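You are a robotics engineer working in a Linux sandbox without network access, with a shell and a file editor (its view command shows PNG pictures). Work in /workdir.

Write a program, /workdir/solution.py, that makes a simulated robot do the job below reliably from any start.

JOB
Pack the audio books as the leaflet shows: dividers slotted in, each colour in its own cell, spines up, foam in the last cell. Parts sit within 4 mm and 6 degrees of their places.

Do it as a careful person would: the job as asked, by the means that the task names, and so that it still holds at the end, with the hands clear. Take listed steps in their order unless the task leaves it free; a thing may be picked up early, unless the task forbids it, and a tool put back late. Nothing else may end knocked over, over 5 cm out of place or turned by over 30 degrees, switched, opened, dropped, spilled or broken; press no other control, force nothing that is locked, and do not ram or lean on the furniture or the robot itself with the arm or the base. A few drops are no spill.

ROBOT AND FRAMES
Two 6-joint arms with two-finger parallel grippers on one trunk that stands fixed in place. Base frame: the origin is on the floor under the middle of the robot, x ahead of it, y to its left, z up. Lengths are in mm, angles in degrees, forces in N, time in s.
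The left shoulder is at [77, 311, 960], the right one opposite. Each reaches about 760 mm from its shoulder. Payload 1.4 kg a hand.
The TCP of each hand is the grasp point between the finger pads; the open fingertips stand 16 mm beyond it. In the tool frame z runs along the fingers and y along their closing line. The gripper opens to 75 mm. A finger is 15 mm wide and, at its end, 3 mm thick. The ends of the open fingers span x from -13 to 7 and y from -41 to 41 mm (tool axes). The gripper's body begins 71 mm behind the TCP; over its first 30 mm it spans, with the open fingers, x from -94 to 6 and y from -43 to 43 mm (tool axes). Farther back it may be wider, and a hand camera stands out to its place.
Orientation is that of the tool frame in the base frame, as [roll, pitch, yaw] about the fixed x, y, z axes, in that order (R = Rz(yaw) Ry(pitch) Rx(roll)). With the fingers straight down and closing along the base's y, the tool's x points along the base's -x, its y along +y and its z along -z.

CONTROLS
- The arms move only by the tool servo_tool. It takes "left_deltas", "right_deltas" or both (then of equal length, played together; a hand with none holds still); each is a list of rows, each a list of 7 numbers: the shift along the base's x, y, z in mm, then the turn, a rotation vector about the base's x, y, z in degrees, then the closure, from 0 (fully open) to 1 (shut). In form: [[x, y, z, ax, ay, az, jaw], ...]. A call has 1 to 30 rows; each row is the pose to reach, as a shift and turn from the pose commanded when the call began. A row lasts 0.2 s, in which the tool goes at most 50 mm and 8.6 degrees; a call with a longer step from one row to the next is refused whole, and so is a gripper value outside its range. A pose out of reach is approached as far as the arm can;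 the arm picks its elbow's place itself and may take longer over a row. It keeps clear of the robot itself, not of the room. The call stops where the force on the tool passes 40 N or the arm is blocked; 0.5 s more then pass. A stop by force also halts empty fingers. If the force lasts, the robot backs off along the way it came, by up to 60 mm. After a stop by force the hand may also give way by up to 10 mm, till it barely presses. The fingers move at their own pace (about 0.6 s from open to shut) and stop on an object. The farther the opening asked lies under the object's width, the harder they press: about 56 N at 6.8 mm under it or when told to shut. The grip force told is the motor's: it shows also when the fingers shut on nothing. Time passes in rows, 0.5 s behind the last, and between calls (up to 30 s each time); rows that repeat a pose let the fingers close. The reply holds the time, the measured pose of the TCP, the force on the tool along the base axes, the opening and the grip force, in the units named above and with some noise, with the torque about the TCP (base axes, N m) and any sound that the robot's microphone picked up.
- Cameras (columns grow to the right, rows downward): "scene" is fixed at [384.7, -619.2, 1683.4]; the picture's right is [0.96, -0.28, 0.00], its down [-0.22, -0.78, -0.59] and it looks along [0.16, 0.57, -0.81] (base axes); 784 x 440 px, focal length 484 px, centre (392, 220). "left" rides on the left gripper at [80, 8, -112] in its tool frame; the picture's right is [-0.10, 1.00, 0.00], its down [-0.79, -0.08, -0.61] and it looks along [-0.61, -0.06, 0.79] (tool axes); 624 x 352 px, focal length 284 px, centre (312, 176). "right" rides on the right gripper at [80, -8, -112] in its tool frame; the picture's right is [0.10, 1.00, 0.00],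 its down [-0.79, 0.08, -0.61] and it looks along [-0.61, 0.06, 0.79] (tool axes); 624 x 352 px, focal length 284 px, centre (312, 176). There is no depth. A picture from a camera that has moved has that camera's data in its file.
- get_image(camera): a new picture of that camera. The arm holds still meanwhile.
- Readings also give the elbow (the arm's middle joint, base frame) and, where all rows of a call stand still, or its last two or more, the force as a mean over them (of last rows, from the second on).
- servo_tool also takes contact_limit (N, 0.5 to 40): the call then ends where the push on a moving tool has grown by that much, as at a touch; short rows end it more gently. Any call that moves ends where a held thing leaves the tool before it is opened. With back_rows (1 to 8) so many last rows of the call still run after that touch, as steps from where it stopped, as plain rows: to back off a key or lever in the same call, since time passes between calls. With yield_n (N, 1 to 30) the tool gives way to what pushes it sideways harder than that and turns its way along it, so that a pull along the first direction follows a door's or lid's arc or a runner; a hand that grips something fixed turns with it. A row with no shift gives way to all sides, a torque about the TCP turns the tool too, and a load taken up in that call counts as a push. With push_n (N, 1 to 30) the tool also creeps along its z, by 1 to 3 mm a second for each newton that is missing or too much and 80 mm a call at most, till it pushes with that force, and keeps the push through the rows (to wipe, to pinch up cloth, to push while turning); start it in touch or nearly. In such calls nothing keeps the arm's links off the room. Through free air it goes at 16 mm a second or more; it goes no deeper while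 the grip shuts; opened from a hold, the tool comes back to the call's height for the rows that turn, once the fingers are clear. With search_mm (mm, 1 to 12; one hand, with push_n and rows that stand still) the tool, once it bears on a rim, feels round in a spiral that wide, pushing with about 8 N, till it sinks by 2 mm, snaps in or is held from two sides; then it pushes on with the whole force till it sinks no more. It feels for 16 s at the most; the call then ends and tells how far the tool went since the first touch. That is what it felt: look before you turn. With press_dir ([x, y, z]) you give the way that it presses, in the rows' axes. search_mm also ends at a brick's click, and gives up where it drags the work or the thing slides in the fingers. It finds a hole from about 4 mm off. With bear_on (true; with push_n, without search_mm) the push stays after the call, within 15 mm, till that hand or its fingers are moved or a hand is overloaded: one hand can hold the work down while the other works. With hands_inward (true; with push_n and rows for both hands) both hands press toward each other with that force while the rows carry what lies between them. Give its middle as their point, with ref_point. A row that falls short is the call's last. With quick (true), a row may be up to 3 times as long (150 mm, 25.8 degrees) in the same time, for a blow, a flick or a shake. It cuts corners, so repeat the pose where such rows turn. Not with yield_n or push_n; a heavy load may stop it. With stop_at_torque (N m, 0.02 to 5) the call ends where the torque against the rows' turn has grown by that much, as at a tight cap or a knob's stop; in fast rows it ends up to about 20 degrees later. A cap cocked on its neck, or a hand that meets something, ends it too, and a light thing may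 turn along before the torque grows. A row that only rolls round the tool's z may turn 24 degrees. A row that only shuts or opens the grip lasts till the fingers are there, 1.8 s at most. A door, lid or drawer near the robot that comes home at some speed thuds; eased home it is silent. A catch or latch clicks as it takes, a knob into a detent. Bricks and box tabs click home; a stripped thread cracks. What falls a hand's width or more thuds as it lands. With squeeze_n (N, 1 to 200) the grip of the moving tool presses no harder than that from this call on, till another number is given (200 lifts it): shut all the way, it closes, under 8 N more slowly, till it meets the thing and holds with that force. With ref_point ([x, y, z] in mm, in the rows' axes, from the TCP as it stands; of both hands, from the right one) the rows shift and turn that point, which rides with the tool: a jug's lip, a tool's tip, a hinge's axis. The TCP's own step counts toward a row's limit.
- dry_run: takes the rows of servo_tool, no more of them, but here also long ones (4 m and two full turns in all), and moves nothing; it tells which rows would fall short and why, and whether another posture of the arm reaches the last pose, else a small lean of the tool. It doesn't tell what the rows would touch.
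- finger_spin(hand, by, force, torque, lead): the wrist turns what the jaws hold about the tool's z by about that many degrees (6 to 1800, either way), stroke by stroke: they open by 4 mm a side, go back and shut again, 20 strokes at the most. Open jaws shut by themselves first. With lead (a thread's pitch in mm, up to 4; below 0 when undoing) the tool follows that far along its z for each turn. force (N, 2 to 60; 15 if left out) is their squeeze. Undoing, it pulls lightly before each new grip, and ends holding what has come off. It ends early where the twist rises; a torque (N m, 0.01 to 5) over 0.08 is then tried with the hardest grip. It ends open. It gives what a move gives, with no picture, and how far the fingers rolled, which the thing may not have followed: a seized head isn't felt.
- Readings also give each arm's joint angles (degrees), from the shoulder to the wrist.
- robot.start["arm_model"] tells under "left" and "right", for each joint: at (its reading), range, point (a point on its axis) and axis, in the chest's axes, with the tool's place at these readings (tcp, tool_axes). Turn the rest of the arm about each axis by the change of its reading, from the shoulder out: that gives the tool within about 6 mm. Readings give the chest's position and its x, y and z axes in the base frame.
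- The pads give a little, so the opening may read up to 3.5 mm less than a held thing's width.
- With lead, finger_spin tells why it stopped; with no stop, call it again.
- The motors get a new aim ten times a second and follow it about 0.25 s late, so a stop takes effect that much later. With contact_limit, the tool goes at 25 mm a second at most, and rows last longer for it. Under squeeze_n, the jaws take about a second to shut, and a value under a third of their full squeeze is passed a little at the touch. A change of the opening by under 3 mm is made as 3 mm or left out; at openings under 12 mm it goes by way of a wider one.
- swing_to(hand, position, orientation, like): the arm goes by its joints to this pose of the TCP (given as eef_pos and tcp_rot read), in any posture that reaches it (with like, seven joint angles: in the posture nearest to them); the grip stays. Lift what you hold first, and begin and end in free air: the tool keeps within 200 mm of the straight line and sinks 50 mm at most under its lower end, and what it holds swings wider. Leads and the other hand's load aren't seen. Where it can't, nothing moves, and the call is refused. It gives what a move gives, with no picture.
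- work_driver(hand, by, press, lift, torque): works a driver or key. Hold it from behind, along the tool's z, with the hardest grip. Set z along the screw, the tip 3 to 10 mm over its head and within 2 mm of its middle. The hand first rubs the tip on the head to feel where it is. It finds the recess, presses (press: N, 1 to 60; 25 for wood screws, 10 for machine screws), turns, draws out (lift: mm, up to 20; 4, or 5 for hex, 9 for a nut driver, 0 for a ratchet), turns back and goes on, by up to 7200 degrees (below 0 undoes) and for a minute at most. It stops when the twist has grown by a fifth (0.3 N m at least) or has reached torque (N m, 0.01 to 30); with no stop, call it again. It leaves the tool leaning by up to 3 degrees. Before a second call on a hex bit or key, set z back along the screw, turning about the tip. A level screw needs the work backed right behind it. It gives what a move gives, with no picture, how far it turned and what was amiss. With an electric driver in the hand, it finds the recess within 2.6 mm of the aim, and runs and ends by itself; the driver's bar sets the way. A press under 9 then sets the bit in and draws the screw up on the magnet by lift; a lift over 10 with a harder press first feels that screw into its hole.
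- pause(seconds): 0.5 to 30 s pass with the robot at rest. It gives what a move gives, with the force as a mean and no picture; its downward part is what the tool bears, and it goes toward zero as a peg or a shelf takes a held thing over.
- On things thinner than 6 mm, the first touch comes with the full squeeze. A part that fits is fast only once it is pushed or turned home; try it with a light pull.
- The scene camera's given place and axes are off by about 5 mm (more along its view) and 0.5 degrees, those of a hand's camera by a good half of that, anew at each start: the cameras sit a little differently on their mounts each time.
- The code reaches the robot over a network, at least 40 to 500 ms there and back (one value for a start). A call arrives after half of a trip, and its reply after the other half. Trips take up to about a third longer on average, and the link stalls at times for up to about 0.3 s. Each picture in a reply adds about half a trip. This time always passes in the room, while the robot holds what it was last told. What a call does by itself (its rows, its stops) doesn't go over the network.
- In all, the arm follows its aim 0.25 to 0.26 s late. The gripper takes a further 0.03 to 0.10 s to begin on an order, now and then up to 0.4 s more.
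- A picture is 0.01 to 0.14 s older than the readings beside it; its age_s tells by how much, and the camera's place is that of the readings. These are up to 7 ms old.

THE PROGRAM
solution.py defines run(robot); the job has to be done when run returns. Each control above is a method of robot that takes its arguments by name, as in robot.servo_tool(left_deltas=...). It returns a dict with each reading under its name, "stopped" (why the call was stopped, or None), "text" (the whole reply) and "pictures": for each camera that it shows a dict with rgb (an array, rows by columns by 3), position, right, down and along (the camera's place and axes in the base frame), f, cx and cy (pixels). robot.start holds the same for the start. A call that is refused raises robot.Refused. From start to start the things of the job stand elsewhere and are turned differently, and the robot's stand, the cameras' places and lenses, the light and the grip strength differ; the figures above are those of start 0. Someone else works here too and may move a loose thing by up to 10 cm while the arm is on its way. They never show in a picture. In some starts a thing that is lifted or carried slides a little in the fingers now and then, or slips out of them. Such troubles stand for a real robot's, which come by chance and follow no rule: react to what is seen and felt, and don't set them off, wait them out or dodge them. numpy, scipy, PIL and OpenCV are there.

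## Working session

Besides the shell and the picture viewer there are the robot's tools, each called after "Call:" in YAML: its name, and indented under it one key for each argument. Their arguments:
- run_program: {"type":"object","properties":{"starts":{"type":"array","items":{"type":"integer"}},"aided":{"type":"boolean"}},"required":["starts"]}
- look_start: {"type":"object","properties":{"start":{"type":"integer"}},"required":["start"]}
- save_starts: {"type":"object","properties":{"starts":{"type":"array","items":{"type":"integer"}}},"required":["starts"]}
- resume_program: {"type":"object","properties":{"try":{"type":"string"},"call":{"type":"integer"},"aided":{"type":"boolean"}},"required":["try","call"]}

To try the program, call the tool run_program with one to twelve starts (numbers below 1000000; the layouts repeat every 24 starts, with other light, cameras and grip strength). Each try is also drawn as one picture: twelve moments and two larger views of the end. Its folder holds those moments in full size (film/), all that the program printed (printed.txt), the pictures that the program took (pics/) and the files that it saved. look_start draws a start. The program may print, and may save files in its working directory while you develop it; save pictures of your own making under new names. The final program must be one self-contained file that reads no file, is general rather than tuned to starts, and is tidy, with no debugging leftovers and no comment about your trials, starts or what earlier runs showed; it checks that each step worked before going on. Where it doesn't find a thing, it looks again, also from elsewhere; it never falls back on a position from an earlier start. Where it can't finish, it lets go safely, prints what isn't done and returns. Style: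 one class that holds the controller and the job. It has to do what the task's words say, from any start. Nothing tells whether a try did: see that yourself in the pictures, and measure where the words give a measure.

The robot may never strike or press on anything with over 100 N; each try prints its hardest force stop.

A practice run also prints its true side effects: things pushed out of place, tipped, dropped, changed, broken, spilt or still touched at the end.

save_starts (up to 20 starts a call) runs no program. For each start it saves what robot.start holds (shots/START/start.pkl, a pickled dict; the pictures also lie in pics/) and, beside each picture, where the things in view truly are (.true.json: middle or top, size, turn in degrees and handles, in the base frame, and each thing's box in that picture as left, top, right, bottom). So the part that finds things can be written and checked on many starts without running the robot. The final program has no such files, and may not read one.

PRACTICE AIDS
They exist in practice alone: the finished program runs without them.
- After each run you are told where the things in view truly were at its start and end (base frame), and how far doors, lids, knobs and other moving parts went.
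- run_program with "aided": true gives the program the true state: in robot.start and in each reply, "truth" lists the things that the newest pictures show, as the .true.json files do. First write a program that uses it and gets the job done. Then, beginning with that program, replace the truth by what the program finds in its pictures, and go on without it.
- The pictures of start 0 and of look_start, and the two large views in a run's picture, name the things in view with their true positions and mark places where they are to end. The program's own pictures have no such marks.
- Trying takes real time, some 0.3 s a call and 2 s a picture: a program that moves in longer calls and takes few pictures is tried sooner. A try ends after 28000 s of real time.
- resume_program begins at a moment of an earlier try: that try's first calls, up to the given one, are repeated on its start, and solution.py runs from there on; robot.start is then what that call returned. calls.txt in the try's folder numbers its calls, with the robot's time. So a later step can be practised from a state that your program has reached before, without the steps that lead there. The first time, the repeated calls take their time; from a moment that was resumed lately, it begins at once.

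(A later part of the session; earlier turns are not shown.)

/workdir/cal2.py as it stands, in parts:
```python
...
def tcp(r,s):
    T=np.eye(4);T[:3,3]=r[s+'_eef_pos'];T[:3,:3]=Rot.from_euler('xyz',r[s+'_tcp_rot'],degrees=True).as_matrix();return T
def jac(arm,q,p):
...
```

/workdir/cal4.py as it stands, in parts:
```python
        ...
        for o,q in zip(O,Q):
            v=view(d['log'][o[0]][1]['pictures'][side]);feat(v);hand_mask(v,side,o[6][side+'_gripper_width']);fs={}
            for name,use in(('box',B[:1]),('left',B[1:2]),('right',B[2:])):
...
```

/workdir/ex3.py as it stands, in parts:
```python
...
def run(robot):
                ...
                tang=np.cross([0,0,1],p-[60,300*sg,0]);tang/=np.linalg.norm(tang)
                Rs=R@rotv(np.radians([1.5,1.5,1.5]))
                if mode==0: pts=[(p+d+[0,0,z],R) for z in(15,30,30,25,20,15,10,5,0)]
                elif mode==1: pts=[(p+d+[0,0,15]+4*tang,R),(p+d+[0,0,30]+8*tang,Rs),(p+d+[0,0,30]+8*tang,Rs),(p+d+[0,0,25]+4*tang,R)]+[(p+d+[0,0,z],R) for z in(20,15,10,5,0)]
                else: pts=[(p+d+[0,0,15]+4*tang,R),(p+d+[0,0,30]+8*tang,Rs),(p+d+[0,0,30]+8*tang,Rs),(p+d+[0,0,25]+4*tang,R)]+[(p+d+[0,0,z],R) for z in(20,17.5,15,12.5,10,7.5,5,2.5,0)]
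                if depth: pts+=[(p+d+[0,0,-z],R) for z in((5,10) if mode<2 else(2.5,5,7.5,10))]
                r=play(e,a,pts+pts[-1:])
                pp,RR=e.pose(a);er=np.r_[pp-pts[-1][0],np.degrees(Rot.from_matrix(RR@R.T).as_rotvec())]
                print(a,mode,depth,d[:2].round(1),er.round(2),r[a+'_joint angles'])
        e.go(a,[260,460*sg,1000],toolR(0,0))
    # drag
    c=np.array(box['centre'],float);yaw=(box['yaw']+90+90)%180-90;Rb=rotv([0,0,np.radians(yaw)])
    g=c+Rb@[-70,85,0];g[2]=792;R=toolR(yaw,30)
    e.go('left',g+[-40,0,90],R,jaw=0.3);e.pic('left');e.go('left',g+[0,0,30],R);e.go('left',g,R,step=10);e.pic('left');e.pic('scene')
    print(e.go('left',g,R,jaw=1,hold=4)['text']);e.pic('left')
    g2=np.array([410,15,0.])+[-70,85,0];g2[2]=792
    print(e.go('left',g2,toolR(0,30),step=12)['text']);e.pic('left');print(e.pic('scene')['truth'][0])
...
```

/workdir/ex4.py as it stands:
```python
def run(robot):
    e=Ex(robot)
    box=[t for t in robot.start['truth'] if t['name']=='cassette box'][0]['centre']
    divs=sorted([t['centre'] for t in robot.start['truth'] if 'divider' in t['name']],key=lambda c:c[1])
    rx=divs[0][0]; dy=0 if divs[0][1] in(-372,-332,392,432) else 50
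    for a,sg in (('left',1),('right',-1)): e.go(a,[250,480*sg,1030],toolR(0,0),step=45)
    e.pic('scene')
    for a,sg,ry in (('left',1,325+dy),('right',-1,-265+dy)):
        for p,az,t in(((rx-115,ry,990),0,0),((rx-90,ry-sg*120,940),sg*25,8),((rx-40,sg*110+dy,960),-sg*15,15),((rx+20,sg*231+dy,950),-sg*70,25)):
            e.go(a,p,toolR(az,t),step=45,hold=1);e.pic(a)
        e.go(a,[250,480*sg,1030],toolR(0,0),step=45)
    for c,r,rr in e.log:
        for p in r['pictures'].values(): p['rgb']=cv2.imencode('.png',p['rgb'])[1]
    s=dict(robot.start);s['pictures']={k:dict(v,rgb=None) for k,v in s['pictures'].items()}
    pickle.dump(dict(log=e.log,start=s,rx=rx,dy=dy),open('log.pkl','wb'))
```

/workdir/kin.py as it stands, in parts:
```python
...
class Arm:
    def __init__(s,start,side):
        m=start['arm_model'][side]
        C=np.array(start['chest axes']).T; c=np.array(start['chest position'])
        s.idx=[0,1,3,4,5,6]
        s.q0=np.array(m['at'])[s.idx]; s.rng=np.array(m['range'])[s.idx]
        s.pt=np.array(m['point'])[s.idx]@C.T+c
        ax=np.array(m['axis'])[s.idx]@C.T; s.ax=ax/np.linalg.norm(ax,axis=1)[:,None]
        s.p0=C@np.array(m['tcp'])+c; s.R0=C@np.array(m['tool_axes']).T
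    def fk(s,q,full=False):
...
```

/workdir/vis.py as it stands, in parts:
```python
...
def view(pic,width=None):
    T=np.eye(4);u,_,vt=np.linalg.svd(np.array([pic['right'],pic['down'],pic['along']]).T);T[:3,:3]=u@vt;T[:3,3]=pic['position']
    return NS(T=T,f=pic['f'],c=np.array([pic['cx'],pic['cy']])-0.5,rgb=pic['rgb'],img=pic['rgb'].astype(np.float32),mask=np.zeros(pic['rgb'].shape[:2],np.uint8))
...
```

View /workdir/v/m.png

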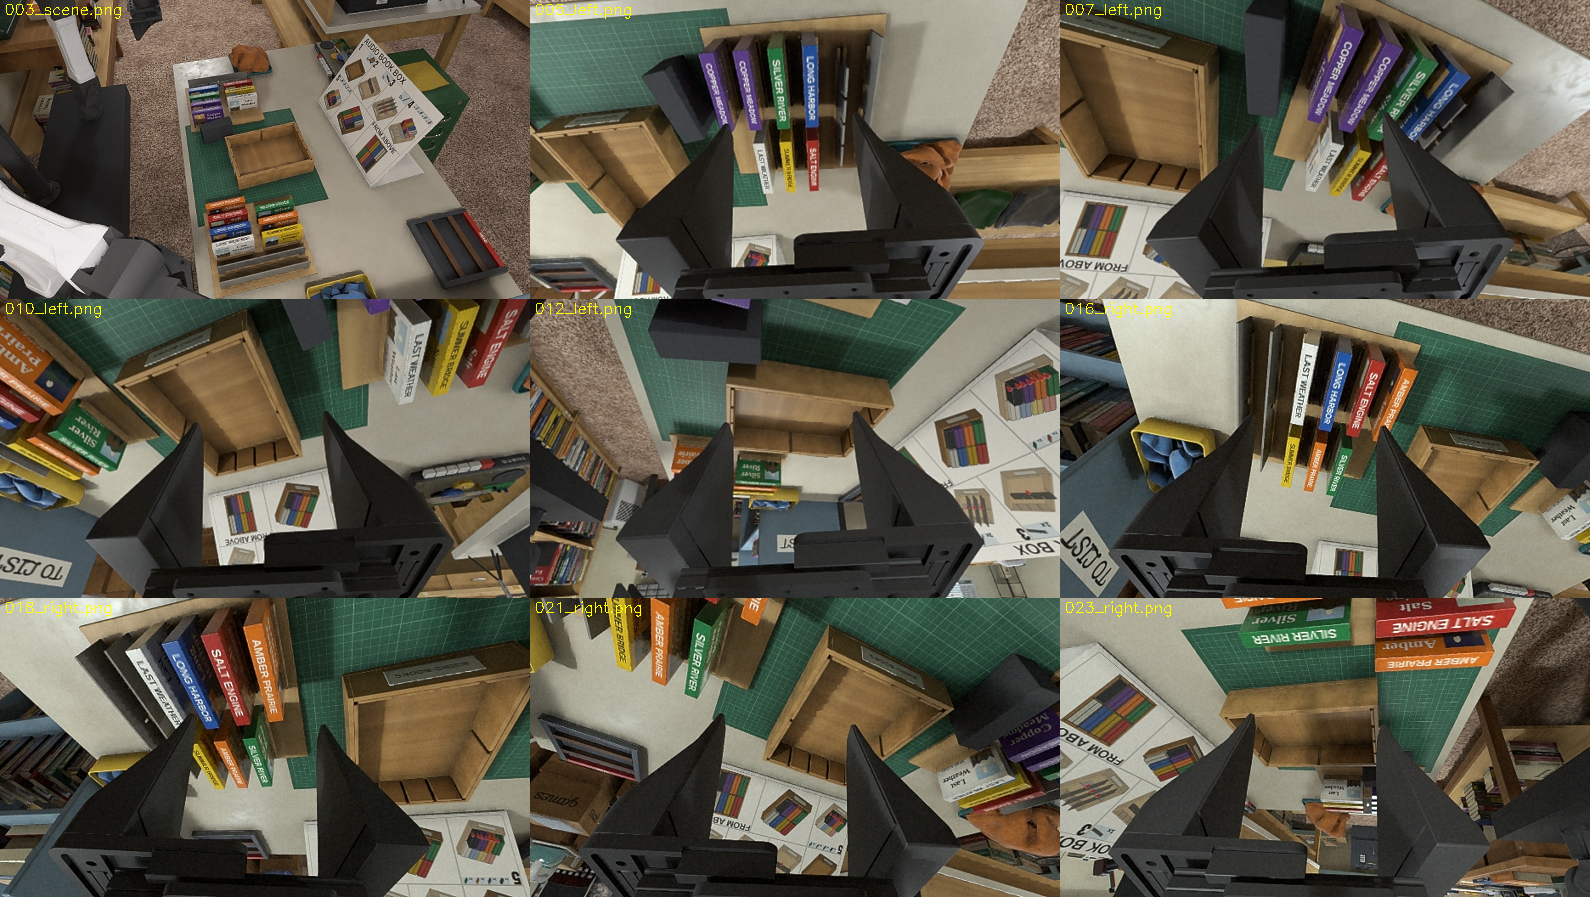

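```bash
mkdir -p /workdir/src && cd /workdir/src && cat > a_head.py <<'EOF'
"""Packs the audio book box as its leaflet shows.

The box is slid between the two racks, where both hands reach it. The comb and
the cross dividers are slotted in, the cassettes go into their cells by colour
and the foam block goes in last.

All things are modelled as sets of cuboids, whose edges are fitted to the
pictures. One Kalman filter holds the poses of the things together with the
errors of the arms and cameras. Lengths are in mm, angles in degrees.
"""
import itertools
from types import SimpleNamespace as Record

import cv2
import numpy as np
from scipy.optimize import linear_sum_assignment
from scipy.spatial.transform import Rotation

TABLE = 740.0
BOX_HALF = (124.2, 90.3)
RIM, FLOOR, WALL, LINER, GROOVE, PITCH = 57.0, 9.0, 5.9, 4.5, 5.0, 41.0
RACK_HALF = (135.0, 125.0)
BOARD = 6.0
SIZES = {"cassette": (109.0, 17.0, 70.0), "foam": (108.0, 34.0, 68.0),
         "comb": (167.0, 3.0, 48.0), "cross": (235.0, 3.0, 48.0)}

# The leaflet's rows, from left to right as seen from the label.
BACK_ROW = ("red", "yellow", "blue", "white")
FRONT_ROW = ("green", "orange", "purple", "foam")
SHADES = {"red": (170, 35, 35), "yellow": (205, 170, 30), "blue": (35, 75, 170),
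          "white": (200, 200, 195), "green": (30, 120, 60), "orange": (215, 105, 30),
          "purple": (95, 45, 145)}

OPENING = 75.0
FINGERTIP = 16.0
STANDING = np.array([1, 1, 0.02, 0.005, 0.005, 0.3])  # how a thing on the table can shift


class Trouble(Exception):
    """A step that could not be done."""


# ---------------------------------------------------------------- geometry

def pose(shift=(0, 0, 0), turn=(0, 0, 0)):
    """A 4x4 transform from a shift and a rotation vector."""
    matrix = np.eye(4)
    matrix[:3, :3] = cv2.Rodrigues(np.radians(np.asarray(turn, float)))[0]
    matrix[:3, 3] = shift
    return matrix


def twist(matrix):
    """The shift and the rotation vector of a transform."""
    return np.r_[matrix[:3, 3], Rotation.from_matrix(matrix[:3, :3]).as_rotvec(degrees=True)]


def inverse(matrix):
    result = np.eye(4)
    result[:3, :3] = matrix[:3, :3].T
    result[:3, 3] = -result[:3, :3] @ matrix[:3, 3]
    return result


def apply(matrix, points):
    return np.asarray(points, float) @ matrix[:3, :3].T + matrix[:3, 3]


def offset(start, end):
    """Shift and turn from one pose to another, both along the base axes."""
    step = end @ inverse(start)
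    return np.r_[end[:3, 3] - start[:3, 3], twist(step)[3:]]


def moved(matrix, shift=(0, 0, 0), turn=(0, 0, 0)):
    """A pose shifted and turned about its own origin, along the base axes."""
    result = pose(turn=turn) @ matrix
    result[:3, 3] = matrix[:3, 3] + shift
    return result


def heading(matrix):
    return np.degrees(np.arctan2(matrix[1, 0], matrix[0, 0]))


def wrapped(angle, period=360.0):
    return (angle + period / 2) % period - period / 2


def hand_pose(position, azimuth=0.0, tilt=0.0):
    """Fingers down, then tilted towards the azimuth, in which the hand's camera looks."""
    return pose(position, (0, 0, azimuth)) @ pose(turn=(0, 180 - tilt, 0))


# ---------------------------------------------------------------- shapes
# A shape is an array of cuboids (lowest and highest corner). Its origin is the
# middle of its underside, x runs along it and z is up.

def block(x, y, z):
    return np.sort(np.array([x, y, z], float)).T


def box_shape():
    length, width = BOX_HALF
    inner_x, inner_y, gap = length - WALL, width - WALL, GROOVE / 2
    stops = np.r_[LINER - inner_y, [k * PITCH + side * gap for k in (-1, 0, 1) for side in (-1, 1)],
                  inner_y - LINER].reshape(-1, 2)
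    blocks = [block((-length, length), (-width, width), (0, FLOOR))]
    for side in (-1, 1):
        blocks.append(block((-length, length), (side * inner_y, side * width), (0, RIM)))
        blocks.append(block((side * inner_x, side * length), (-width, width), (0, RIM)))
        blocks += [block((end * gap, end * (inner_x - LINER)),
                         (side * (inner_y - LINER), side * inner_y), (FLOOR, RIM)) for end in (-1, 1)]
        blocks += [block((side * (inner_x - LINER), side * inner_x), span, (FLOOR, RIM))
                   for span in stops]
    return np.array(blocks)


def part_shape(kind):
    length, thickness, height = SIZES[kind]
    across = (-thickness / 2, thickness / 2)
    if kind not in ("comb", "cross"):
        return np.array([block((-length / 2, length / 2), across, (0, height))])
    slots = (-PITCH, 0, PITCH) if kind == "comb" else (0,)
    stops = np.r_[-length / 2, [slot + side * GROOVE / 2 for slot in slots for side in (-1, 1)],
                  length / 2].reshape(-1, 2)
    back = (0, height / 2) if kind == "comb" else (height / 2, height)
    return np.array([block((-length / 2, length / 2), across, back)]
                    + [block(span, across, (0, height)) for span in stops])


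def rack_slots(side):
    """Where the cassettes and the dividers stand on a rack; side is +1 for the left one."""
    cassettes = [(x, side * y) for y in (-100, -60, -20, 20) for x in (-66, 66)]
    del cassettes[1]
    return cassettes, [(0, side * 67), (0, side * 107)]


def rack_shape(side):
    blocks = [block((-RACK_HALF[0], RACK_HALF[0]), (-RACK_HALF[1], RACK_HALF[1]), (0, BOARD))]
    for slots, half, gap in zip(rack_slots(side), (50, 100), (9.5, 2.5)):
        blocks += [block((x - half, x + half), (y + k * gap, y + k * (gap + 3)), (BOARD, BOARD + 14))
                   for x, y in slots for k in (-1, 1)]
    return np.array(blocks)


def corners(shape):
    low, high = shape[:, 0].min(0), shape[:, 1].max(0)
    return np.array(list(itertools.product(*zip(low, high))))


def edge_points(shape, spacing):
    """Points on the cuboids' edges, with direction, edge number and the two face normals."""
    rows = []
    for low, high in shape:
        for axis, ends in itertools.product(range(3), itertools.product((0, 1), repeat=2)):
            count = max(1, int((high[axis] - low[axis]) / spacing))
            points, normals = np.empty((count, 3)), np.zeros(3)
            points[:, axis] = low[axis] + (np.arange(count) + 0.5) / count * (high[axis] - low[axis])
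            for other, end in zip(np.delete(np.arange(3), axis), ends):
                points[:, other] = (low, high)[end][other]
                normals[other] = 2 * end - 1
            rows.append(np.c_[points, np.tile(np.r_[np.eye(3)[axis], normals, len(rows)], (count, 1))])
    rows = np.vstack(rows)
    return Record(point=rows[:, :3], along=rows[:, 3:6], normals=rows[:, 6:9],
                  edge=rows[:, 9].astype(int))


def cast(origin, directions, solids):
    """Depth, solid and face axis that each ray meets first; solids are (pose, shape) pairs."""
    depth = np.full(len(directions), np.inf)
    solid, face = np.full((2, len(directions)), -1)
    for number, (matrix, shape) in enumerate(solids):
        start = apply(inverse(matrix), origin)
        local = directions @ matrix[:3, :3]
        slope = 1 / np.where(np.abs(local) < 1e-9, 1e-9, local)
        bounds = (corners(shape)[[0, -1], None] - start) * slope
        rays = np.flatnonzero(bounds.min(0).max(1) < bounds.max(0).min(1))
        low, high = ((shape[:, k] - start) * slope[rays, None] for k in (0, 1))
        entry = np.minimum(low, high)
        near, far = entry.max(2), np.maximum(low, high).min(2)
        near = np.where((near < far) & (near > 0), near, np.inf)
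        first = (np.arange(len(rays)), near.argmin(1))
        closer = near[first] < depth[rays]
        rays = rays[closer]
        depth[rays], solid[rays], face[rays] = near[first][closer], number, entry[first].argmax(1)[closer]
    return depth, solid, face


# ---------------------------------------------------------------- pictures

def project(view, points):
    """Pixels of points that are given in the camera's frame."""
    return view.focal * points[..., :2] / np.maximum(points[..., 2:], 1.0) + view.centre


def look_up(maps, pixels, layer=0):
    """Values of a stack of maps at the nearest pixels; zero outside the picture."""
    _, height, width = maps.shape
    column, row = np.rint(pixels[..., 0]).astype(np.int32), np.rint(pixels[..., 1]).astype(np.int32)
    inside = (column >= 0) & (column < width) & (row >= 0) & (row < height)
    return maps.take((layer * height + row) * width + column, mode="clip") * inside


def blurred(image, sigma):
    return cv2.GaussianBlur(image, (0, 0), sigma)


def edge_maps(features, hidden):
    """How much each pixel looks like an edge, for twelve directions, coarse and fine."""
    smooth = blurred(features, 0.8)
    gx, gy = cv2.Sobel(smooth, -1, 1, 0) / 8, cv2.Sobel(smooth, -1, 0, 1) / 8
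    xx, xy, yy = (np.einsum("ijk,ijk->ij", a, b) for a, b in ((gx, gx), (gx, gy), (gy, gy)))
    power = [np.sqrt(np.abs(c * c * xx + 2 * c * s * xy + s * s * yy)) for c, s in
             ((np.float32(np.cos(a)), np.float32(np.sin(a))) for a in np.arange(12) * np.pi / 12)]
    coarse, fine = [], []
    for k in range(12):
        edge = np.tanh(np.maximum(power[k] - 1.5 * power[k - 6], 0) / 0.06)
        clutter = 0.7 * blurred(edge, 6)
        coarse.append(1.6 * (blurred(edge, 2) - clutter) * ~hidden)
        fine.append((blurred(edge, 0.7) - clutter) * ~hidden)
    return np.array(coarse), np.array(fine)


def direction_layer(normals):
    return np.rint(np.arctan2(normals[:, 1], normals[:, 0]) * 12 / np.pi).astype(np.int32) % 12


def nearest_edges(features, pixels, normals, reach):
    """Distance along each normal to the likeliest edge, and how clear that edge is."""
    steps = np.arange(-2 * reach - 1, 2 * reach + 1.1, 0.5)
    tangents = normals @ [[0, -1], [1, 0]]
    profile = 0
    for slide in (-1.5, -0.5, 0.5, 1.5):
        grid = ((pixels + slide * tangents)[:, None] + steps[:, None] * normals[:, None])
        profile = profile + cv2.remap(features, grid.astype(np.float32), None, cv2.INTER_CUBIC,
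                                      borderMode=cv2.BORDER_REPLICATE) / 4
    contrast = np.linalg.norm(profile[:, 4:] - profile[:, :-4], axis=2)
    before, peak, after = contrast[:, :-2], contrast[:, 1:-1], contrast[:, 2:]
    steps = steps[3:-3]
    merit = ((peak >= before) & (peak > after)) * np.tanh(peak / 0.4) * np.exp(-0.5 * (steps / reach) ** 2)
    best = (np.arange(len(merit)), merit.argmax(1))
    before, peak, after, found = before[best], peak[best], after[best], merit[best] > 0
    shift = steps[best[1]] + 0.25 * (before - after) / np.minimum(before - 2 * peak + after, -1e-6)
    return np.where(found, shift, 0), found * np.tanh(peak / 0.2) ** 2


EOF
cat > b_core.py <<'EOF'
class Packer:
    """The controller and the job."""

    def __init__(self, robot):
        self.robot = robot
        self.random = np.random.default_rng(0)
        self.mean, self.covariance = np.zeros(0), np.zeros((0, 0))
        self.things, self.parts, self.box = [], [], None
        self.arms = [self.make_arm(name, side) for name, side in (("left", 1), ("right", -1))]
        self.scene = self.make_camera("scene", None, [6, 6, 8, 0.5, 0.5, 0.5])
        self.balance = {}

    # ------------------------------------------------------------ the filter

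    def add_states(self, spread):
        known = len(self.mean)
        self.mean = np.r_[self.mean, np.zeros(len(spread))]
        self.covariance = np.pad(self.covariance, (0, len(spread)))
        self.covariance[known:, known:] = np.diag(np.square(spread))
        return np.arange(known, len(self.mean))

    def add_thing(self, kind, shape, parent, place, spread):
        thing = Record(kind=kind, shape=shape, parent=parent, place=place, match=0.0,
                       states=self.add_states(spread), number=len(self.things))
        self.things.append(thing)
        return thing

    def frame(self, thing, mean=None):
        """The true pose of a thing, camera or hand in the base frame."""
        mean = self.mean if mean is None else mean
        if thing is None:
            return np.eye(4)
        error = mean[thing.states]
        if thing.kind == "arm":
            return self.true_pose(thing, thing.angles, thing.reading, error)
        return self.frame(thing.parent, mean) @ thing.place @ pose(error[:3], error[3:])

    def sensitivity(self, thing, known):
        """How a frame moves, along its own axes, with each state; known is a cache."""
        if thing is None:
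            return np.zeros((6, len(self.mean)))
        if id(thing) not in known:
            back = inverse(self.frame(thing))
            rows = self.carried(back @ self.frame(thing.parent), self.sensitivity(thing.parent, known))
            if thing.kind == "arm":
                for state in thing.states:
                    mean = self.mean.copy()
                    mean[state] += 0.1
                    rows[:, state] = twist(back @ self.frame(thing, mean)) / 0.1
            else:
                rows[:, thing.states] = np.eye(6)
            known[id(thing)] = rows
        return known[id(thing)]

    @staticmethod
    def carried(matrix, rows):
        """Small motions of a frame, seen in another frame in which the first has this pose."""
        turn = matrix[:3, :3] @ rows[3:]
        return np.vstack([matrix[:3, :3] @ rows[:3] + np.cross(matrix[:3, 3], np.radians(turn).T).T, turn])

    def relative(self, thing, base, mean=None):
        return inverse(self.frame(base, mean)) @ self.frame(thing, mean)

    def relative_sensitivity(self, thing, base, known):
        return (self.sensitivity(thing, known)
                - self.carried(self.relative(base, thing), self.sensitivity(base, known)))

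    def attach(self, thing, parent):
        """From now on the thing rides with this parent."""
        change = np.eye(len(self.mean))
        change[thing.states] = self.relative_sensitivity(thing, parent, {})
        self.covariance = change @ self.covariance @ change.T
        thing.place, thing.parent = self.relative(thing, parent), parent
        self.mean[thing.states] = 0

    def loosen(self, thing, spread):
        self.covariance[thing.states, thing.states] += np.square(spread)

    def reset(self, thing, parent, place, spread, axes=slice(None)):
        """Gives a thing a new place and forgets what was known about these axes of it."""
        thing.parent, thing.place = parent, place
        self.mean[thing.states] = 0
        self.covariance[thing.states[axes]] = 0
        self.covariance[:, thing.states[axes]] = 0
        self.loosen(thing, spread)

    # ------------------------------------------------------------ the arms

    # Spread of an arm's errors: joint zeros, joint gains, sag under gravity, shift and
    # lean of its base, and a remainder at the hand that changes with the posture.
    ARM_SPREAD = np.r_[[1, 1, 1, 3, 3, 3], [0.25] * 6, [0.4] * 3, [8, 8, 8, 0.3, 0.3],
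                       [0.7] * 3, [0.15] * 3]

    def make_arm(self, name, side):
        start = self.robot.start
        model = start["arm_model"][name]
        chest = np.eye(4)
        chest[:3, :3], chest[:3, 3] = np.transpose(start["chest axes"]), start["chest position"]
        home = np.eye(4)
        home[:3, :3], home[:3, 3] = np.transpose(model["tool_axes"]), model["tcp"]
        limits = np.array(model["range"])
        joints = np.flatnonzero(limits[:, 1] > limits[:, 0])
        axes = np.array(model["axis"])[joints] @ chest[:3, :3].T
        arm = Record(kind="arm", name=name, side=side, parent=None, joints=joints,
                     limits=limits[joints], zero=np.array(model["at"])[joints], home=chest @ home,
                     pivots=apply(chest, np.array(model["point"])[joints]),
                     axes=axes / np.linalg.norm(axes, axis=1)[:, None],
                     states=self.add_states(self.ARM_SPREAD), lag=np.zeros(6))
        self.take_reading(arm, start)
        arm.command, arm.opening, arm.seen_at = arm.reading, arm.width, arm.angles
        arm.camera = self.make_camera(name, arm, [2.5, 2.5, 2.5, 0.3, 0.3, 0.3])
        return arm

    @staticmethod
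    def take_reading(arm, reply):
        arm.reading = np.eye(4)
        arm.reading[:3, :3] = Rotation.from_euler("xyz", reply[arm.name + "_tcp_rot"], degrees=True).as_matrix()
        arm.reading[:3, 3] = reply[arm.name + "_eef_pos"]
        arm.angles = np.array(reply[arm.name + "_joint angles"])[arm.joints]
        arm.width = reply[arm.name + "_gripper_width"]

    @staticmethod
    def chain(arm, angles):
        """The hand's nominal pose and the joints' pivots and axes at these angles."""
        matrix, pivots, axes = np.eye(4), np.empty((6, 3)), np.empty((6, 3))
        for k, angle in enumerate(angles - arm.zero):
            pivots[k], axes[k] = apply(matrix, arm.pivots[k]), matrix[:3, :3] @ arm.axes[k]
            step = pose(turn=arm.axes[k] * angle)
            step[:3, 3] = arm.pivots[k] - step[:3, :3] @ arm.pivots[k]
            matrix = matrix @ step
        return matrix @ arm.home, pivots, axes

    def true_pose(self, arm, angles, reading, error):
        nominal, pivots, axes = self.chain(arm, angles)
        levers = apply(nominal, (-30, 0, -100)) - pivots[1:4]
        bend = error[:6] + error[6:12] * (angles - arm.zero) / 60
        bend[1:4] += error[12:15] * np.cross(axes[1:4], levers)[:, 2] / (400, 300, 100)
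        base = pose(arm.pivots[0] + error[15:18], (*error[18:20], 0)) @ pose(-arm.pivots[0])
        return (base @ self.chain(arm, angles + bend)[0] @ inverse(nominal) @ reading
                @ pose(error[20:23], error[23:]))

    def solve(self, arm, goal, margin=0.0):
        """Joint angles for a nominal pose, and by how much they miss it."""
        angles = np.array([0, 35, 85, 40, 90, 0.0])
        for _ in range(25):
            hand, pivots, axes = self.chain(arm, angles)
            miss = offset(hand, goal) * (1, 1, 1, 3, 3, 3)
            if np.linalg.norm(miss) < 0.1:
                break
            rates = np.vstack([np.radians(np.cross(axes, hand[:3, 3] - pivots).T), 3 * axes.T])
            step = np.linalg.solve(rates.T @ rates + 0.01 * np.eye(6), rates.T @ miss)
            step *= min(1, 35 / np.abs(step).max())
            angles = np.clip(angles + step, arm.limits[:, 0] + margin, arm.limits[:, 1] - margin)
        return angles, np.linalg.norm(miss)

    def as_read(self, arm, goal):
        """What the readings will tell when the hand truly has this pose."""
        reading = arm.reading @ inverse(self.frame(arm)) @ goal
        for _ in range(2):
            truly = self.true_pose(arm, self.solve(arm, reading)[0], reading, self.mean[arm.states])
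            reading = reading @ inverse(truly) @ goal
        return reading

    def reaches(self, arm, goal):
        """Whether the hand can take this true pose with room to spare in every joint."""
        reading = arm.reading @ inverse(self.frame(arm)) @ goal
        angles, miss = self.solve(arm, reading, margin=6.0)
        return miss < 1 and angles[2] > 28

    # ------------------------------------------------------------ seeing

    def make_camera(self, name, arm, spread):
        picture = self.robot.start["pictures"][name]
        place = np.eye(4)
        place[:3, :3] = Rotation.from_matrix(np.transpose(
            [picture["right"], picture["down"], picture["along"]])).as_matrix()
        place[:3, 3] = picture["position"]
        if arm is not None:
            place = inverse(arm.reading) @ place
        return Record(kind="camera", name=name, parent=arm, place=place, states=self.add_states(spread))

    def snap(self, camera):
        """Takes a picture and prepares it for fitting."""
        picture = self.robot.get_image(camera=camera.name)["pictures"][camera.name]
        if camera.parent is not None:
            self.renew_remainder(camera.parent, picture)
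        rgb = np.asarray(picture["rgb"], np.float32)
        view = Record(camera=camera, rgb=rgb, focal=picture["f"],
                      centre=np.array([picture["cx"], picture["cy"]]) - 0.5)
        log = np.log(rgb + 20)
        view.features = np.ascontiguousarray(2 * log - 1.4 * log.mean(2, keepdims=True))
        view.hidden = self.arm_mask(view)
        view.coarse, view.fine = edge_maps(view.features, view.hidden)
        return view

    def renew_remainder(self, arm, picture):
        """The farther the arm has moved since its last picture, the less its remainder holds."""
        camera = np.eye(4)
        camera[:3, :3] = Rotation.from_matrix(np.transpose(
            [picture["right"], picture["down"], picture["along"]])).as_matrix()
        camera[:3, 3] = picture["position"]
        arm.reading = camera @ inverse(arm.camera.place)
        kept = 0.98 * np.exp(-0.5 * np.sum((arm.angles - arm.seen_at) ** 2) / 30 ** 2)
        states, arm.seen_at = arm.states[-6:], arm.angles
        self.mean[states] *= kept
        self.covariance[states] *= kept
        self.covariance[:, states] *= kept
        self.covariance[states, states] += (1 - kept ** 2) * self.ARM_SPREAD[-6:] ** 2

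    def arm_mask(self, view):
        """The pixels that the arms may hide."""
        mask = np.zeros(view.rgb.shape[:2], np.uint8)
        finger = np.array([(7, 0, 16), (-13, 0, 16), (7, 3, 16), (-13, 3, 16), (7, 0, -71),
                           (-94, 0, -71), (-94, 25, -71), (7, 25, -60), (7, 25, -90)], float)
        cube = np.array(list(itertools.product((-1, 1), repeat=3)), float)
        for arm in self.arms:
            hulls = [(finger + (0, arm.width / 2, 0)) * (1, k, 1) for k in (-1, 1)]
            hulls.append(cube * (51, 46, 21) + (-44, 0, -89))
            if arm is not view.camera.parent:
                hulls.append(cube * (70, 18, 20) + (35, 0, -118))
                pivots = apply(inverse(self.frame(arm)), self.chain(arm, arm.angles)[1][1:5])
                links = np.vstack([pivots, (-44, 0, -130)])
                hulls += [cube * 36 + point for a, b in zip(links, links[1:]) for point in np.linspace(a, b, 7)]
            to_camera = self.relative(arm, view.camera)
            for hull in hulls:
                points = apply(to_camera, hull)
                if points[:, 2].min() > 10:
                    cv2.fillConvexPoly(mask, cv2.convexHull(project(view, points).astype(np.int32)), 1)
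        return cv2.dilate(mask, np.ones((13, 13), np.uint8)) > 0

    def visible_edges(self, view, things, mean, alone=False):
        """Points on those edges of the things that the camera should see."""
        solids = things if alone else self.things
        solids = {thing.number: (self.relative(thing, view.camera, mean), thing.shape) for thing in solids}
        columns = []
        for index, thing in enumerate(things):
            matrix = solids[thing.number][0]
            spacing = np.clip(4 * np.linalg.norm(matrix[:3, 3]) / view.focal, 2, 8)
            edges = edge_points(thing.shape, spacing)
            facing = ((apply(inverse(matrix), (0, 0, 0)) - edges.point) * edges.normals > 0).any(1)
            rough = (edges.point[:, 2] < 0.5) & (thing.parent is None)
            columns.append(np.c_[edges.point, edges.along, apply(matrix, edges.point),
                                 edges.along @ matrix[:3, :3].T, edges.edge + 1000 * index, rough,
                                 np.full(len(rough), list(solids).index(thing.number))][facing])
        rows = np.vstack(columns)
        pixels = project(view, rows[:, 6:9])
        tangents = project(view, rows[:, 6:9] + 0.1 * rows[:, 9:12]) - pixels
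        lengths = np.linalg.norm(tangents, axis=1)
        keep = ((rows[:, 8] > 25) & (lengths * rows[:, 8] > 0.025 * view.focal)
                & (pixels > 3).all(1) & (pixels < np.array(view.hidden.shape[::-1]) - 4).all(1))
        if not alone:
            keep &= ~look_up(view.hidden[None], pixels)
        rows, pixels, normals = rows[keep], pixels[keep], tangents[keep] / lengths[keep, None] @ [[0, 1], [-1, 0]]
        hits = [cast(np.zeros(3), np.c_[(pixels + k * normals - view.centre) / view.focal, np.ones(len(rows))],
                     list(solids.values())) for k in (-0.02, 0.02)]
        on = [(np.abs(depth - rows[:, 8]) < 0.5) & (solid == rows[:, 14]) for depth, solid, _ in hits]
        keep = ((on[0] | on[1]) & (np.minimum(hits[0][0], hits[1][0]) > rows[:, 8] - 0.5)
                & ~(on[0] & on[1] & (hits[0][2] == hits[1][2])))
        rows, crease = rows[keep], (on[0] & on[1])[keep]
        _, edge, counts = np.unique(rows[:, 12], return_inverse=True, return_counts=True)
        return Record(point=rows[:, :3], along=rows[:, 3:6], owner=(rows[:, 12] // 1000).astype(int),
                      count=counts[edge], rough=rows[:, 13] > 0, crease=crease,
                      weight=np.where(crease, 0.4, 0.7) / np.sqrt(counts[edge] + 4))

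    def edge_geometry(self, view, things, edges, mean):
        """Pixels and normals of edge points, and how they move with their thing."""
        matrices = np.array([self.relative(thing, view.camera, mean) for thing in things])[edges.owner]
        turns = matrices[:, :3, :3]
        points = np.einsum("nij,nj->ni", turns, edges.point) + matrices[:, :3, 3]
        depth = np.maximum(points[:, 2], 10)[:, None, None]
        rates = view.focal / depth * (turns[:, :2] - points[:, :2, None] / depth * turns[:, 2:])
        tangents = np.einsum("nij,nj->ni", rates, edges.along)
        normals = tangents / np.linalg.norm(tangents, axis=1)[:, None] @ [[0, 1], [-1, 0]]
        rates = np.concatenate([rates, np.radians(np.cross(edges.point[:, None], rates))], axis=2)
        return project(view, points), normals, rates, view.focal / depth[:, 0, 0]

    def fit(self, view, things, least=0.45):
        """Fits the things' edges to a picture and learns from it if enough of them match.

        Returns the share that matches, or None if the things are out of sight.
        """
        edges = self.visible_edges(view, things, self.mean)
        if len(edges.point) < 20:
            return None
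        values, vectors = np.linalg.eigh(self.covariance)
        root, known = vectors * np.sqrt(np.maximum(values, 0)), {}
        motions = np.vstack([self.relative_sensitivity(thing, view.camera, known) for thing in things]) @ root
        basis = np.linalg.svd(motions, full_matrices=False)[2].T
        problem = Record(view=view, things=things, root=root @ basis,
                         motions=(motions @ basis).reshape(len(things), 6, -1))
        results = [self.refine(problem, guess) for guess in self.guesses(problem, edges)]
        result = max(results, key=lambda result: result.score)
        view.result = result
        if result.match >= least:
            shrink = np.eye(len(result.guess)) - np.linalg.inv(result.information)
            self.mean = self.mean + problem.root @ result.guess
            self.covariance = self.covariance - problem.root @ shrink @ problem.root.T
        for thing, match in zip(things, result.matches):
            thing.match = match
        return result.match

    def guesses(self, problem, edges):
        """The few best starting points for a fit, out of many drawn from what is known so far."""
        view = problem.view
        pixels, normals, rates, _ = self.edge_geometry(view, problem.things, edges, self.mean)
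        chosen = self.random.permutation(len(pixels))[:350]
        rates = rates[chosen] @ problem.motions[edges.owner[chosen]]
        pixels, normals = pixels[chosen].astype(np.float32), normals[chosen]
        weights = (edges.weight[chosen] * len(edges.weight) / len(chosen)).astype(np.float32)
        across = np.einsum("ni,nij->nj", normals, rates) / np.sqrt(len(chosen))
        _, spread, axes = np.linalg.svd(across, full_matrices=False)
        used = np.clip(np.sum(spread > 0.3), 1, 8)
        spread, axes, layers = spread[:used], axes[:used], direction_layer(normals)
        rates = (rates @ axes.T).reshape(-1, used).T.astype(np.float32)

        def score(maps, draws):
            shifted = (pixels + (part.astype(np.float32) @ rates).reshape(len(part), -1, 2)
                       for part in np.array_split(draws, len(draws) // 500 + 1))
            return (np.concatenate([look_up(maps, part, layers) @ weights for part in shifted])
                    - 0.3 * np.sum(draws ** 2, axis=1))

        count = int(np.clip(30 * np.prod(1 + spread / 1.5), 300, 16000))
        draws = np.vstack([np.zeros(used), 1.3 * self.random.normal(size=(count, used))])
        draws = draws[np.argsort(-score(view.coarse, draws))[:40 if count > 2000 else 12]]
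        for maps, step in zip([view.coarse] * 4 + [view.fine] * 5, (2, 1.5, 1.5, 1, 1, 1, 0.7, 0.5, 0.4)):
            noise = self.random.normal(size=(len(draws), 24, used)) * np.minimum(0.7 * step / spread, 0.5)
            noise[:, 0] = 0
            trials = draws[:, None] + noise
            scores = score(maps, trials.reshape(-1, used)).reshape(len(draws), -1)
            draws = trials[np.arange(len(draws)), scores.argmax(1)]
        best = []
        for draw in draws[np.argsort(-scores.max(1))]:
            if all(np.linalg.norm((draw - other) * spread) > 1.5 for other in best):
                best.append(draw)
        return [draw @ axes for draw in best[:3]]

    def refine(self, problem, guess):
        """Robust least squares on the distances between the model's edges and the picture's."""
        view, things = problem.view, problem.things
        for round_, reach in enumerate((2.5, 2.0, 1.5, 1.2)):
            mean = self.mean + problem.root @ guess
            if round_ == 0:
                edges = self.visible_edges(view, things, mean)
                if len(edges.point) < 20:
                    return Record(score=-np.inf, match=0.0, matches=[0.0] * len(things))
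            pixels, normals, rates, scale = self.edge_geometry(view, things, edges, mean)
            gaps, clarity = nearest_edges(view.features, pixels, normals, reach)
            rates = np.einsum("ni,nij->nj", np.einsum("ni,nij->nj", normals, rates), problem.motions[edges.owner])
            bias = 0.15 ** 2 + (np.where(edges.rough, 1.5, 0.15) * scale) ** 2
            trust = clarity / (0.3 ** 2 + 0.5 * edges.count * bias)
            step = np.zeros_like(guess)
            for _ in range(4):
                weights = trust / (1 + ((gaps - rates @ step) / (0.6 * reach)) ** 2) ** 2
                information = rates.T @ (rates * weights[:, None]) + np.eye(len(guess))
                step = np.linalg.solve(information, rates.T @ (weights * gaps) - guess)
            guess, gaps = guess + step, gaps - rates @ step
        agreement = clarity * np.exp(-0.5 * (gaps / 0.6) ** 2)
        counted = edges.weight * ~edges.rough
        sums, totals = (np.bincount(edges.owner, terms, len(things)) for terms in (agreement * counted, counted))
        return Record(guess=guess, information=information, pixels=pixels, agreement=agreement, gaps=gaps, edges=edges,
                      score=sums.sum() - 0.3 * guess @ guess, match=sums.sum() / max(totals.sum(), 1e-6),
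                      matches=np.where(totals > 1, sums / np.maximum(totals, 1), np.nan))

    def sweep(self, view, thing, xs, ys, yaws, tint=None):
        """Scores of a thing standing at each of a grid of places: by edges, and by its colour."""
        grid = np.array([(x, y, 0) for x in xs for y in ys], float)
        middle, scores = grid.mean(0), []
        to_camera = inverse(self.frame(view.camera))
        shifts = ((grid - middle) @ to_camera[:3, :3].T).astype(np.float32)[:, None]
        low, high = corners(thing.shape)[[0, -1]]
        inside = low + (high - low) * self.random.uniform(0.05, 0.95, (60, 3))
        kept = thing.parent, thing.place
        for yaw in yaws:
            thing.parent, thing.place = None, pose(middle + (0, 0, TABLE), (0, 0, yaw))
            edges = self.visible_edges(view, [thing], self.mean, alone=True)
            normals = self.edge_geometry(view, [thing], edges, self.mean)[1]
            chosen = self.random.permutation(len(normals))[:160]
            matrix = self.relative(thing, view.camera)
            pixels = project(view, apply(matrix, edges.point[chosen]).astype(np.float32) + shifts)
            weights = np.where(edges.crease[chosen], 0.5, 1)
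            score = look_up(view.coarse, pixels, direction_layer(normals[chosen])) @ weights / weights.sum()
            if tint is not None:
                score += look_up(tint[None], project(view, apply(matrix, inside) + shifts)).mean(1)
            scores.append(score)
        thing.parent, thing.place = kept
        places = [(*point[:2], yaw) for yaw in yaws for point in grid]
        return np.array(places), np.concatenate(scores)

EOF
cd /workdir && cat > offl.py <<'EOF'
import sys,pickle,cv2,numpy as np,glob,time
np.set_printoptions(precision=2,suppress=True,linewidth=200)
def load(parts):
    g={};exec(compile(''.join(open(p).read() for p in parts),'packer','exec'),g);return g
class Fake:
    def __init__(s,d): s.start=d['start'];s.d=d
    def get_image(s,camera): return s.next
def feed(P,i):
    c,r,rr=P.robot.d['log'][i]
    r=dict(r,pictures={k:dict(v,rgb=cv2.imdecode(v['rgb'],1)) for k,v in r['pictures'].items()});P.robot.next=r
    for a in P.arms: P.take_reading(a,rr)
    return P.snap({'scene':P.scene,'left':P.arms[0].camera,'right':P.arms[1].camera}[c])
def draw(g,P,view,things=None,sc=2):
    im=cv2.resize(view.rgb.astype(np.uint8)[...,::-1],None,fx=sc,fy=sc,interpolation=cv2.INTER_CUBIC)
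    cs,_=cv2.findContours(cv2.resize(view.hidden.astype(np.uint8),None,fx=sc,fy=sc),cv2.RETR_LIST,cv2.CHAIN_APPROX_SIMPLE);cv2.drawContours(im,cs,-1,(255,255,0),1)
    things=things or P.things;e=P.visible_edges(view,things,P.mean)
    if len(e.point):
        px,n,_,_=P.edge_geometry(view,things,e,P.mean);gap,cl=g['nearest_edges'](view.features,px,n,1.2);ok=cl*np.exp(-.5*(gap/.6)**2)>.4
        for p,o in zip(px,ok): cv2.circle(im,tuple(((p+0.5)*sc*4-2).round().astype(int)),3,(0,255,0) if o else(255,0,255),-1,cv2.LINE_AA,2)
    return im
EOF
cat > t3.py <<'EOF'
from offl import *
g=load(['src/a_head.py','src/b_core.py']);globals().update(g)
for f in sorted(glob.glob('runs/007*/log.pkl')):
    d=pickle.load(open(f,'rb'));P=Packer(Fake(d));t=time.time();v=feed(P,0)
    b=d['start']['truth'][0];out=[]
    th=P.add_thing('box',box_shape(),None,pose(),np.ones(6))
    pl,sc=P.sweep(v,th,np.arange(380,790,6),np.arange(-160,240,6),np.arange(0,180,4));i=sc.argmax();far=(np.abs(pl[:,:2]-pl[i,:2]).max(1)>20)
    out+=[pl[i]-[*b['centre'][:2],(b['yaw']+90)%180],round(sc[i],2),round(sc[far].max(),2)]
    for sd in(1,-1):
        cs,ds=rack_slots(sd);sh=np.vstack([rack_shape(sd)[:1]]+[part_shape('cassette')+(x,y,6) for x,y in cs]+[part_shape('cross')[:1]+(x,y,6) for x,y in ds])
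        th=P.add_thing('rack',sh,None,pose(),np.ones(6))
        pl,sc=P.sweep(v,th,np.arange(300,620,4),sd*np.arange(130,480,4),[-4,0,4]);i=sc.argmax();far=(np.abs(pl[:,:2]-pl[i,:2]).max(1)>20)
        out+=[pl[i]-[d['rx'],d['dy']+30+295*sd,0],round(sc[i],2),round(sc[far].max(),2)]
    print(f[14:16],*out,round(time.time()-t,1))
EOF
export OMP_NUM_THREADS=1 OPENBLAS_NUM_THREADS=1; python3 t3.py
```

```text
24 [ -2. -13.   2.] 0.52 0.31 [ -1. -15.   0.] 0.41 0.29 [ -1. -13.   0.] 0.42 0.3 2.2
25 [-5. -1. -2.] 0.5 0.32 [ -3. -11.   0.] 0.43 0.33 [-3. -1.  0.] 0.52 0.38 2.1
26 [11.  3. -3.] 0.5 0.32 [ 9. -1.  0.] 0.42 0.38 [ 9. -3.  0.] 0.54 0.43 2.0
27 [ 3. -5. -1.] 0.53 0.32 [ 5. -7.  0.] 0.44 0.32 [ 1. -9.  0.] 0.48 0.35 2.0
28 [ 1. 17.  4.] 0.33 0.26 [ 3. 11.  0.] 0.43 0.32 [-129.   -3.    4.] 0.06 0.06 2.0
29 [9. 0. 2.] 0.48 0.35 [ 5. -1.  0.] 0.27 0.23 [9. 1. 0.] 0.26 0.21 2.0
30 [4. 4. 0.] 0.47 0.27 [185. 141.   0.] 0.09 0.08 [5. 3. 0.] 0.44 0.32 2.1
31 [ 4. 14. -1.] 0.45 0.37 [ 1. 11.  0.] 0.49 0.36 [ 1. 21.  0.] 0.49 0.4 2.1
32 [-209. -177. -157.] 0.18 0.16 [9. 5. 4.] 0.28 0.22 [13. -1.  0.] 0.41 0.31 2.1
33 [ 9.  6. -1.] 0.44 0.25 [105. 141.  -4.] 0.07 0.07 [9. 3. 0.] 0.47 0.32 2.1
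34 [   8.    5. -179.] 0.51 0.31 [ 5. 11.  0.] 0.44 0.3 [1. 1. 0.] 0.48 0.37 2.1
35 [-1. -3.  1.] 0.49 0.29 [ 1. -9.  0.] 0.4 0.31 [ 113. -231.    4.] 0.09 0.09 2.2
```

```bash
cd /workdir && cat > t4.py <<'EOF'
from offl import *
g=load(['src/a_head.py','src/b_core.py']);globals().update(g);ims=[]
for n in (28,29,30,32,33,35):
    d=pickle.load(open(f'runs/007_start{n}/log.pkl','rb'));P=Packer(Fake(d));v=feed(P,0);b=d['start']['truth'][0]
    P.add_thing('box',box_shape(),None,pose([*b['centre'][:2],740],[0,0,b['yaw']+90]),np.ones(6))
    ims.append(draw(g,P,v,sc=1));print(n,d['log'][0][1]['pictures']['scene']['position'])
cv2.imwrite('v/m.png',np.vstack([np.hstack(ims[i:i+2]) for i in(0,2,4)]))
EOF
python3 t4.py
```

```text
28 [ 134.5 1151.2 1579.1]
29 [ 304.7 -703.8 1444. ]
30 [ -30.2  672.7 1977.5]
32 [-592.7  897.2 1979.5]
33 [ -43.1  715.8 1866.7]
35 [-150.7 -568.4 1885.6]
```

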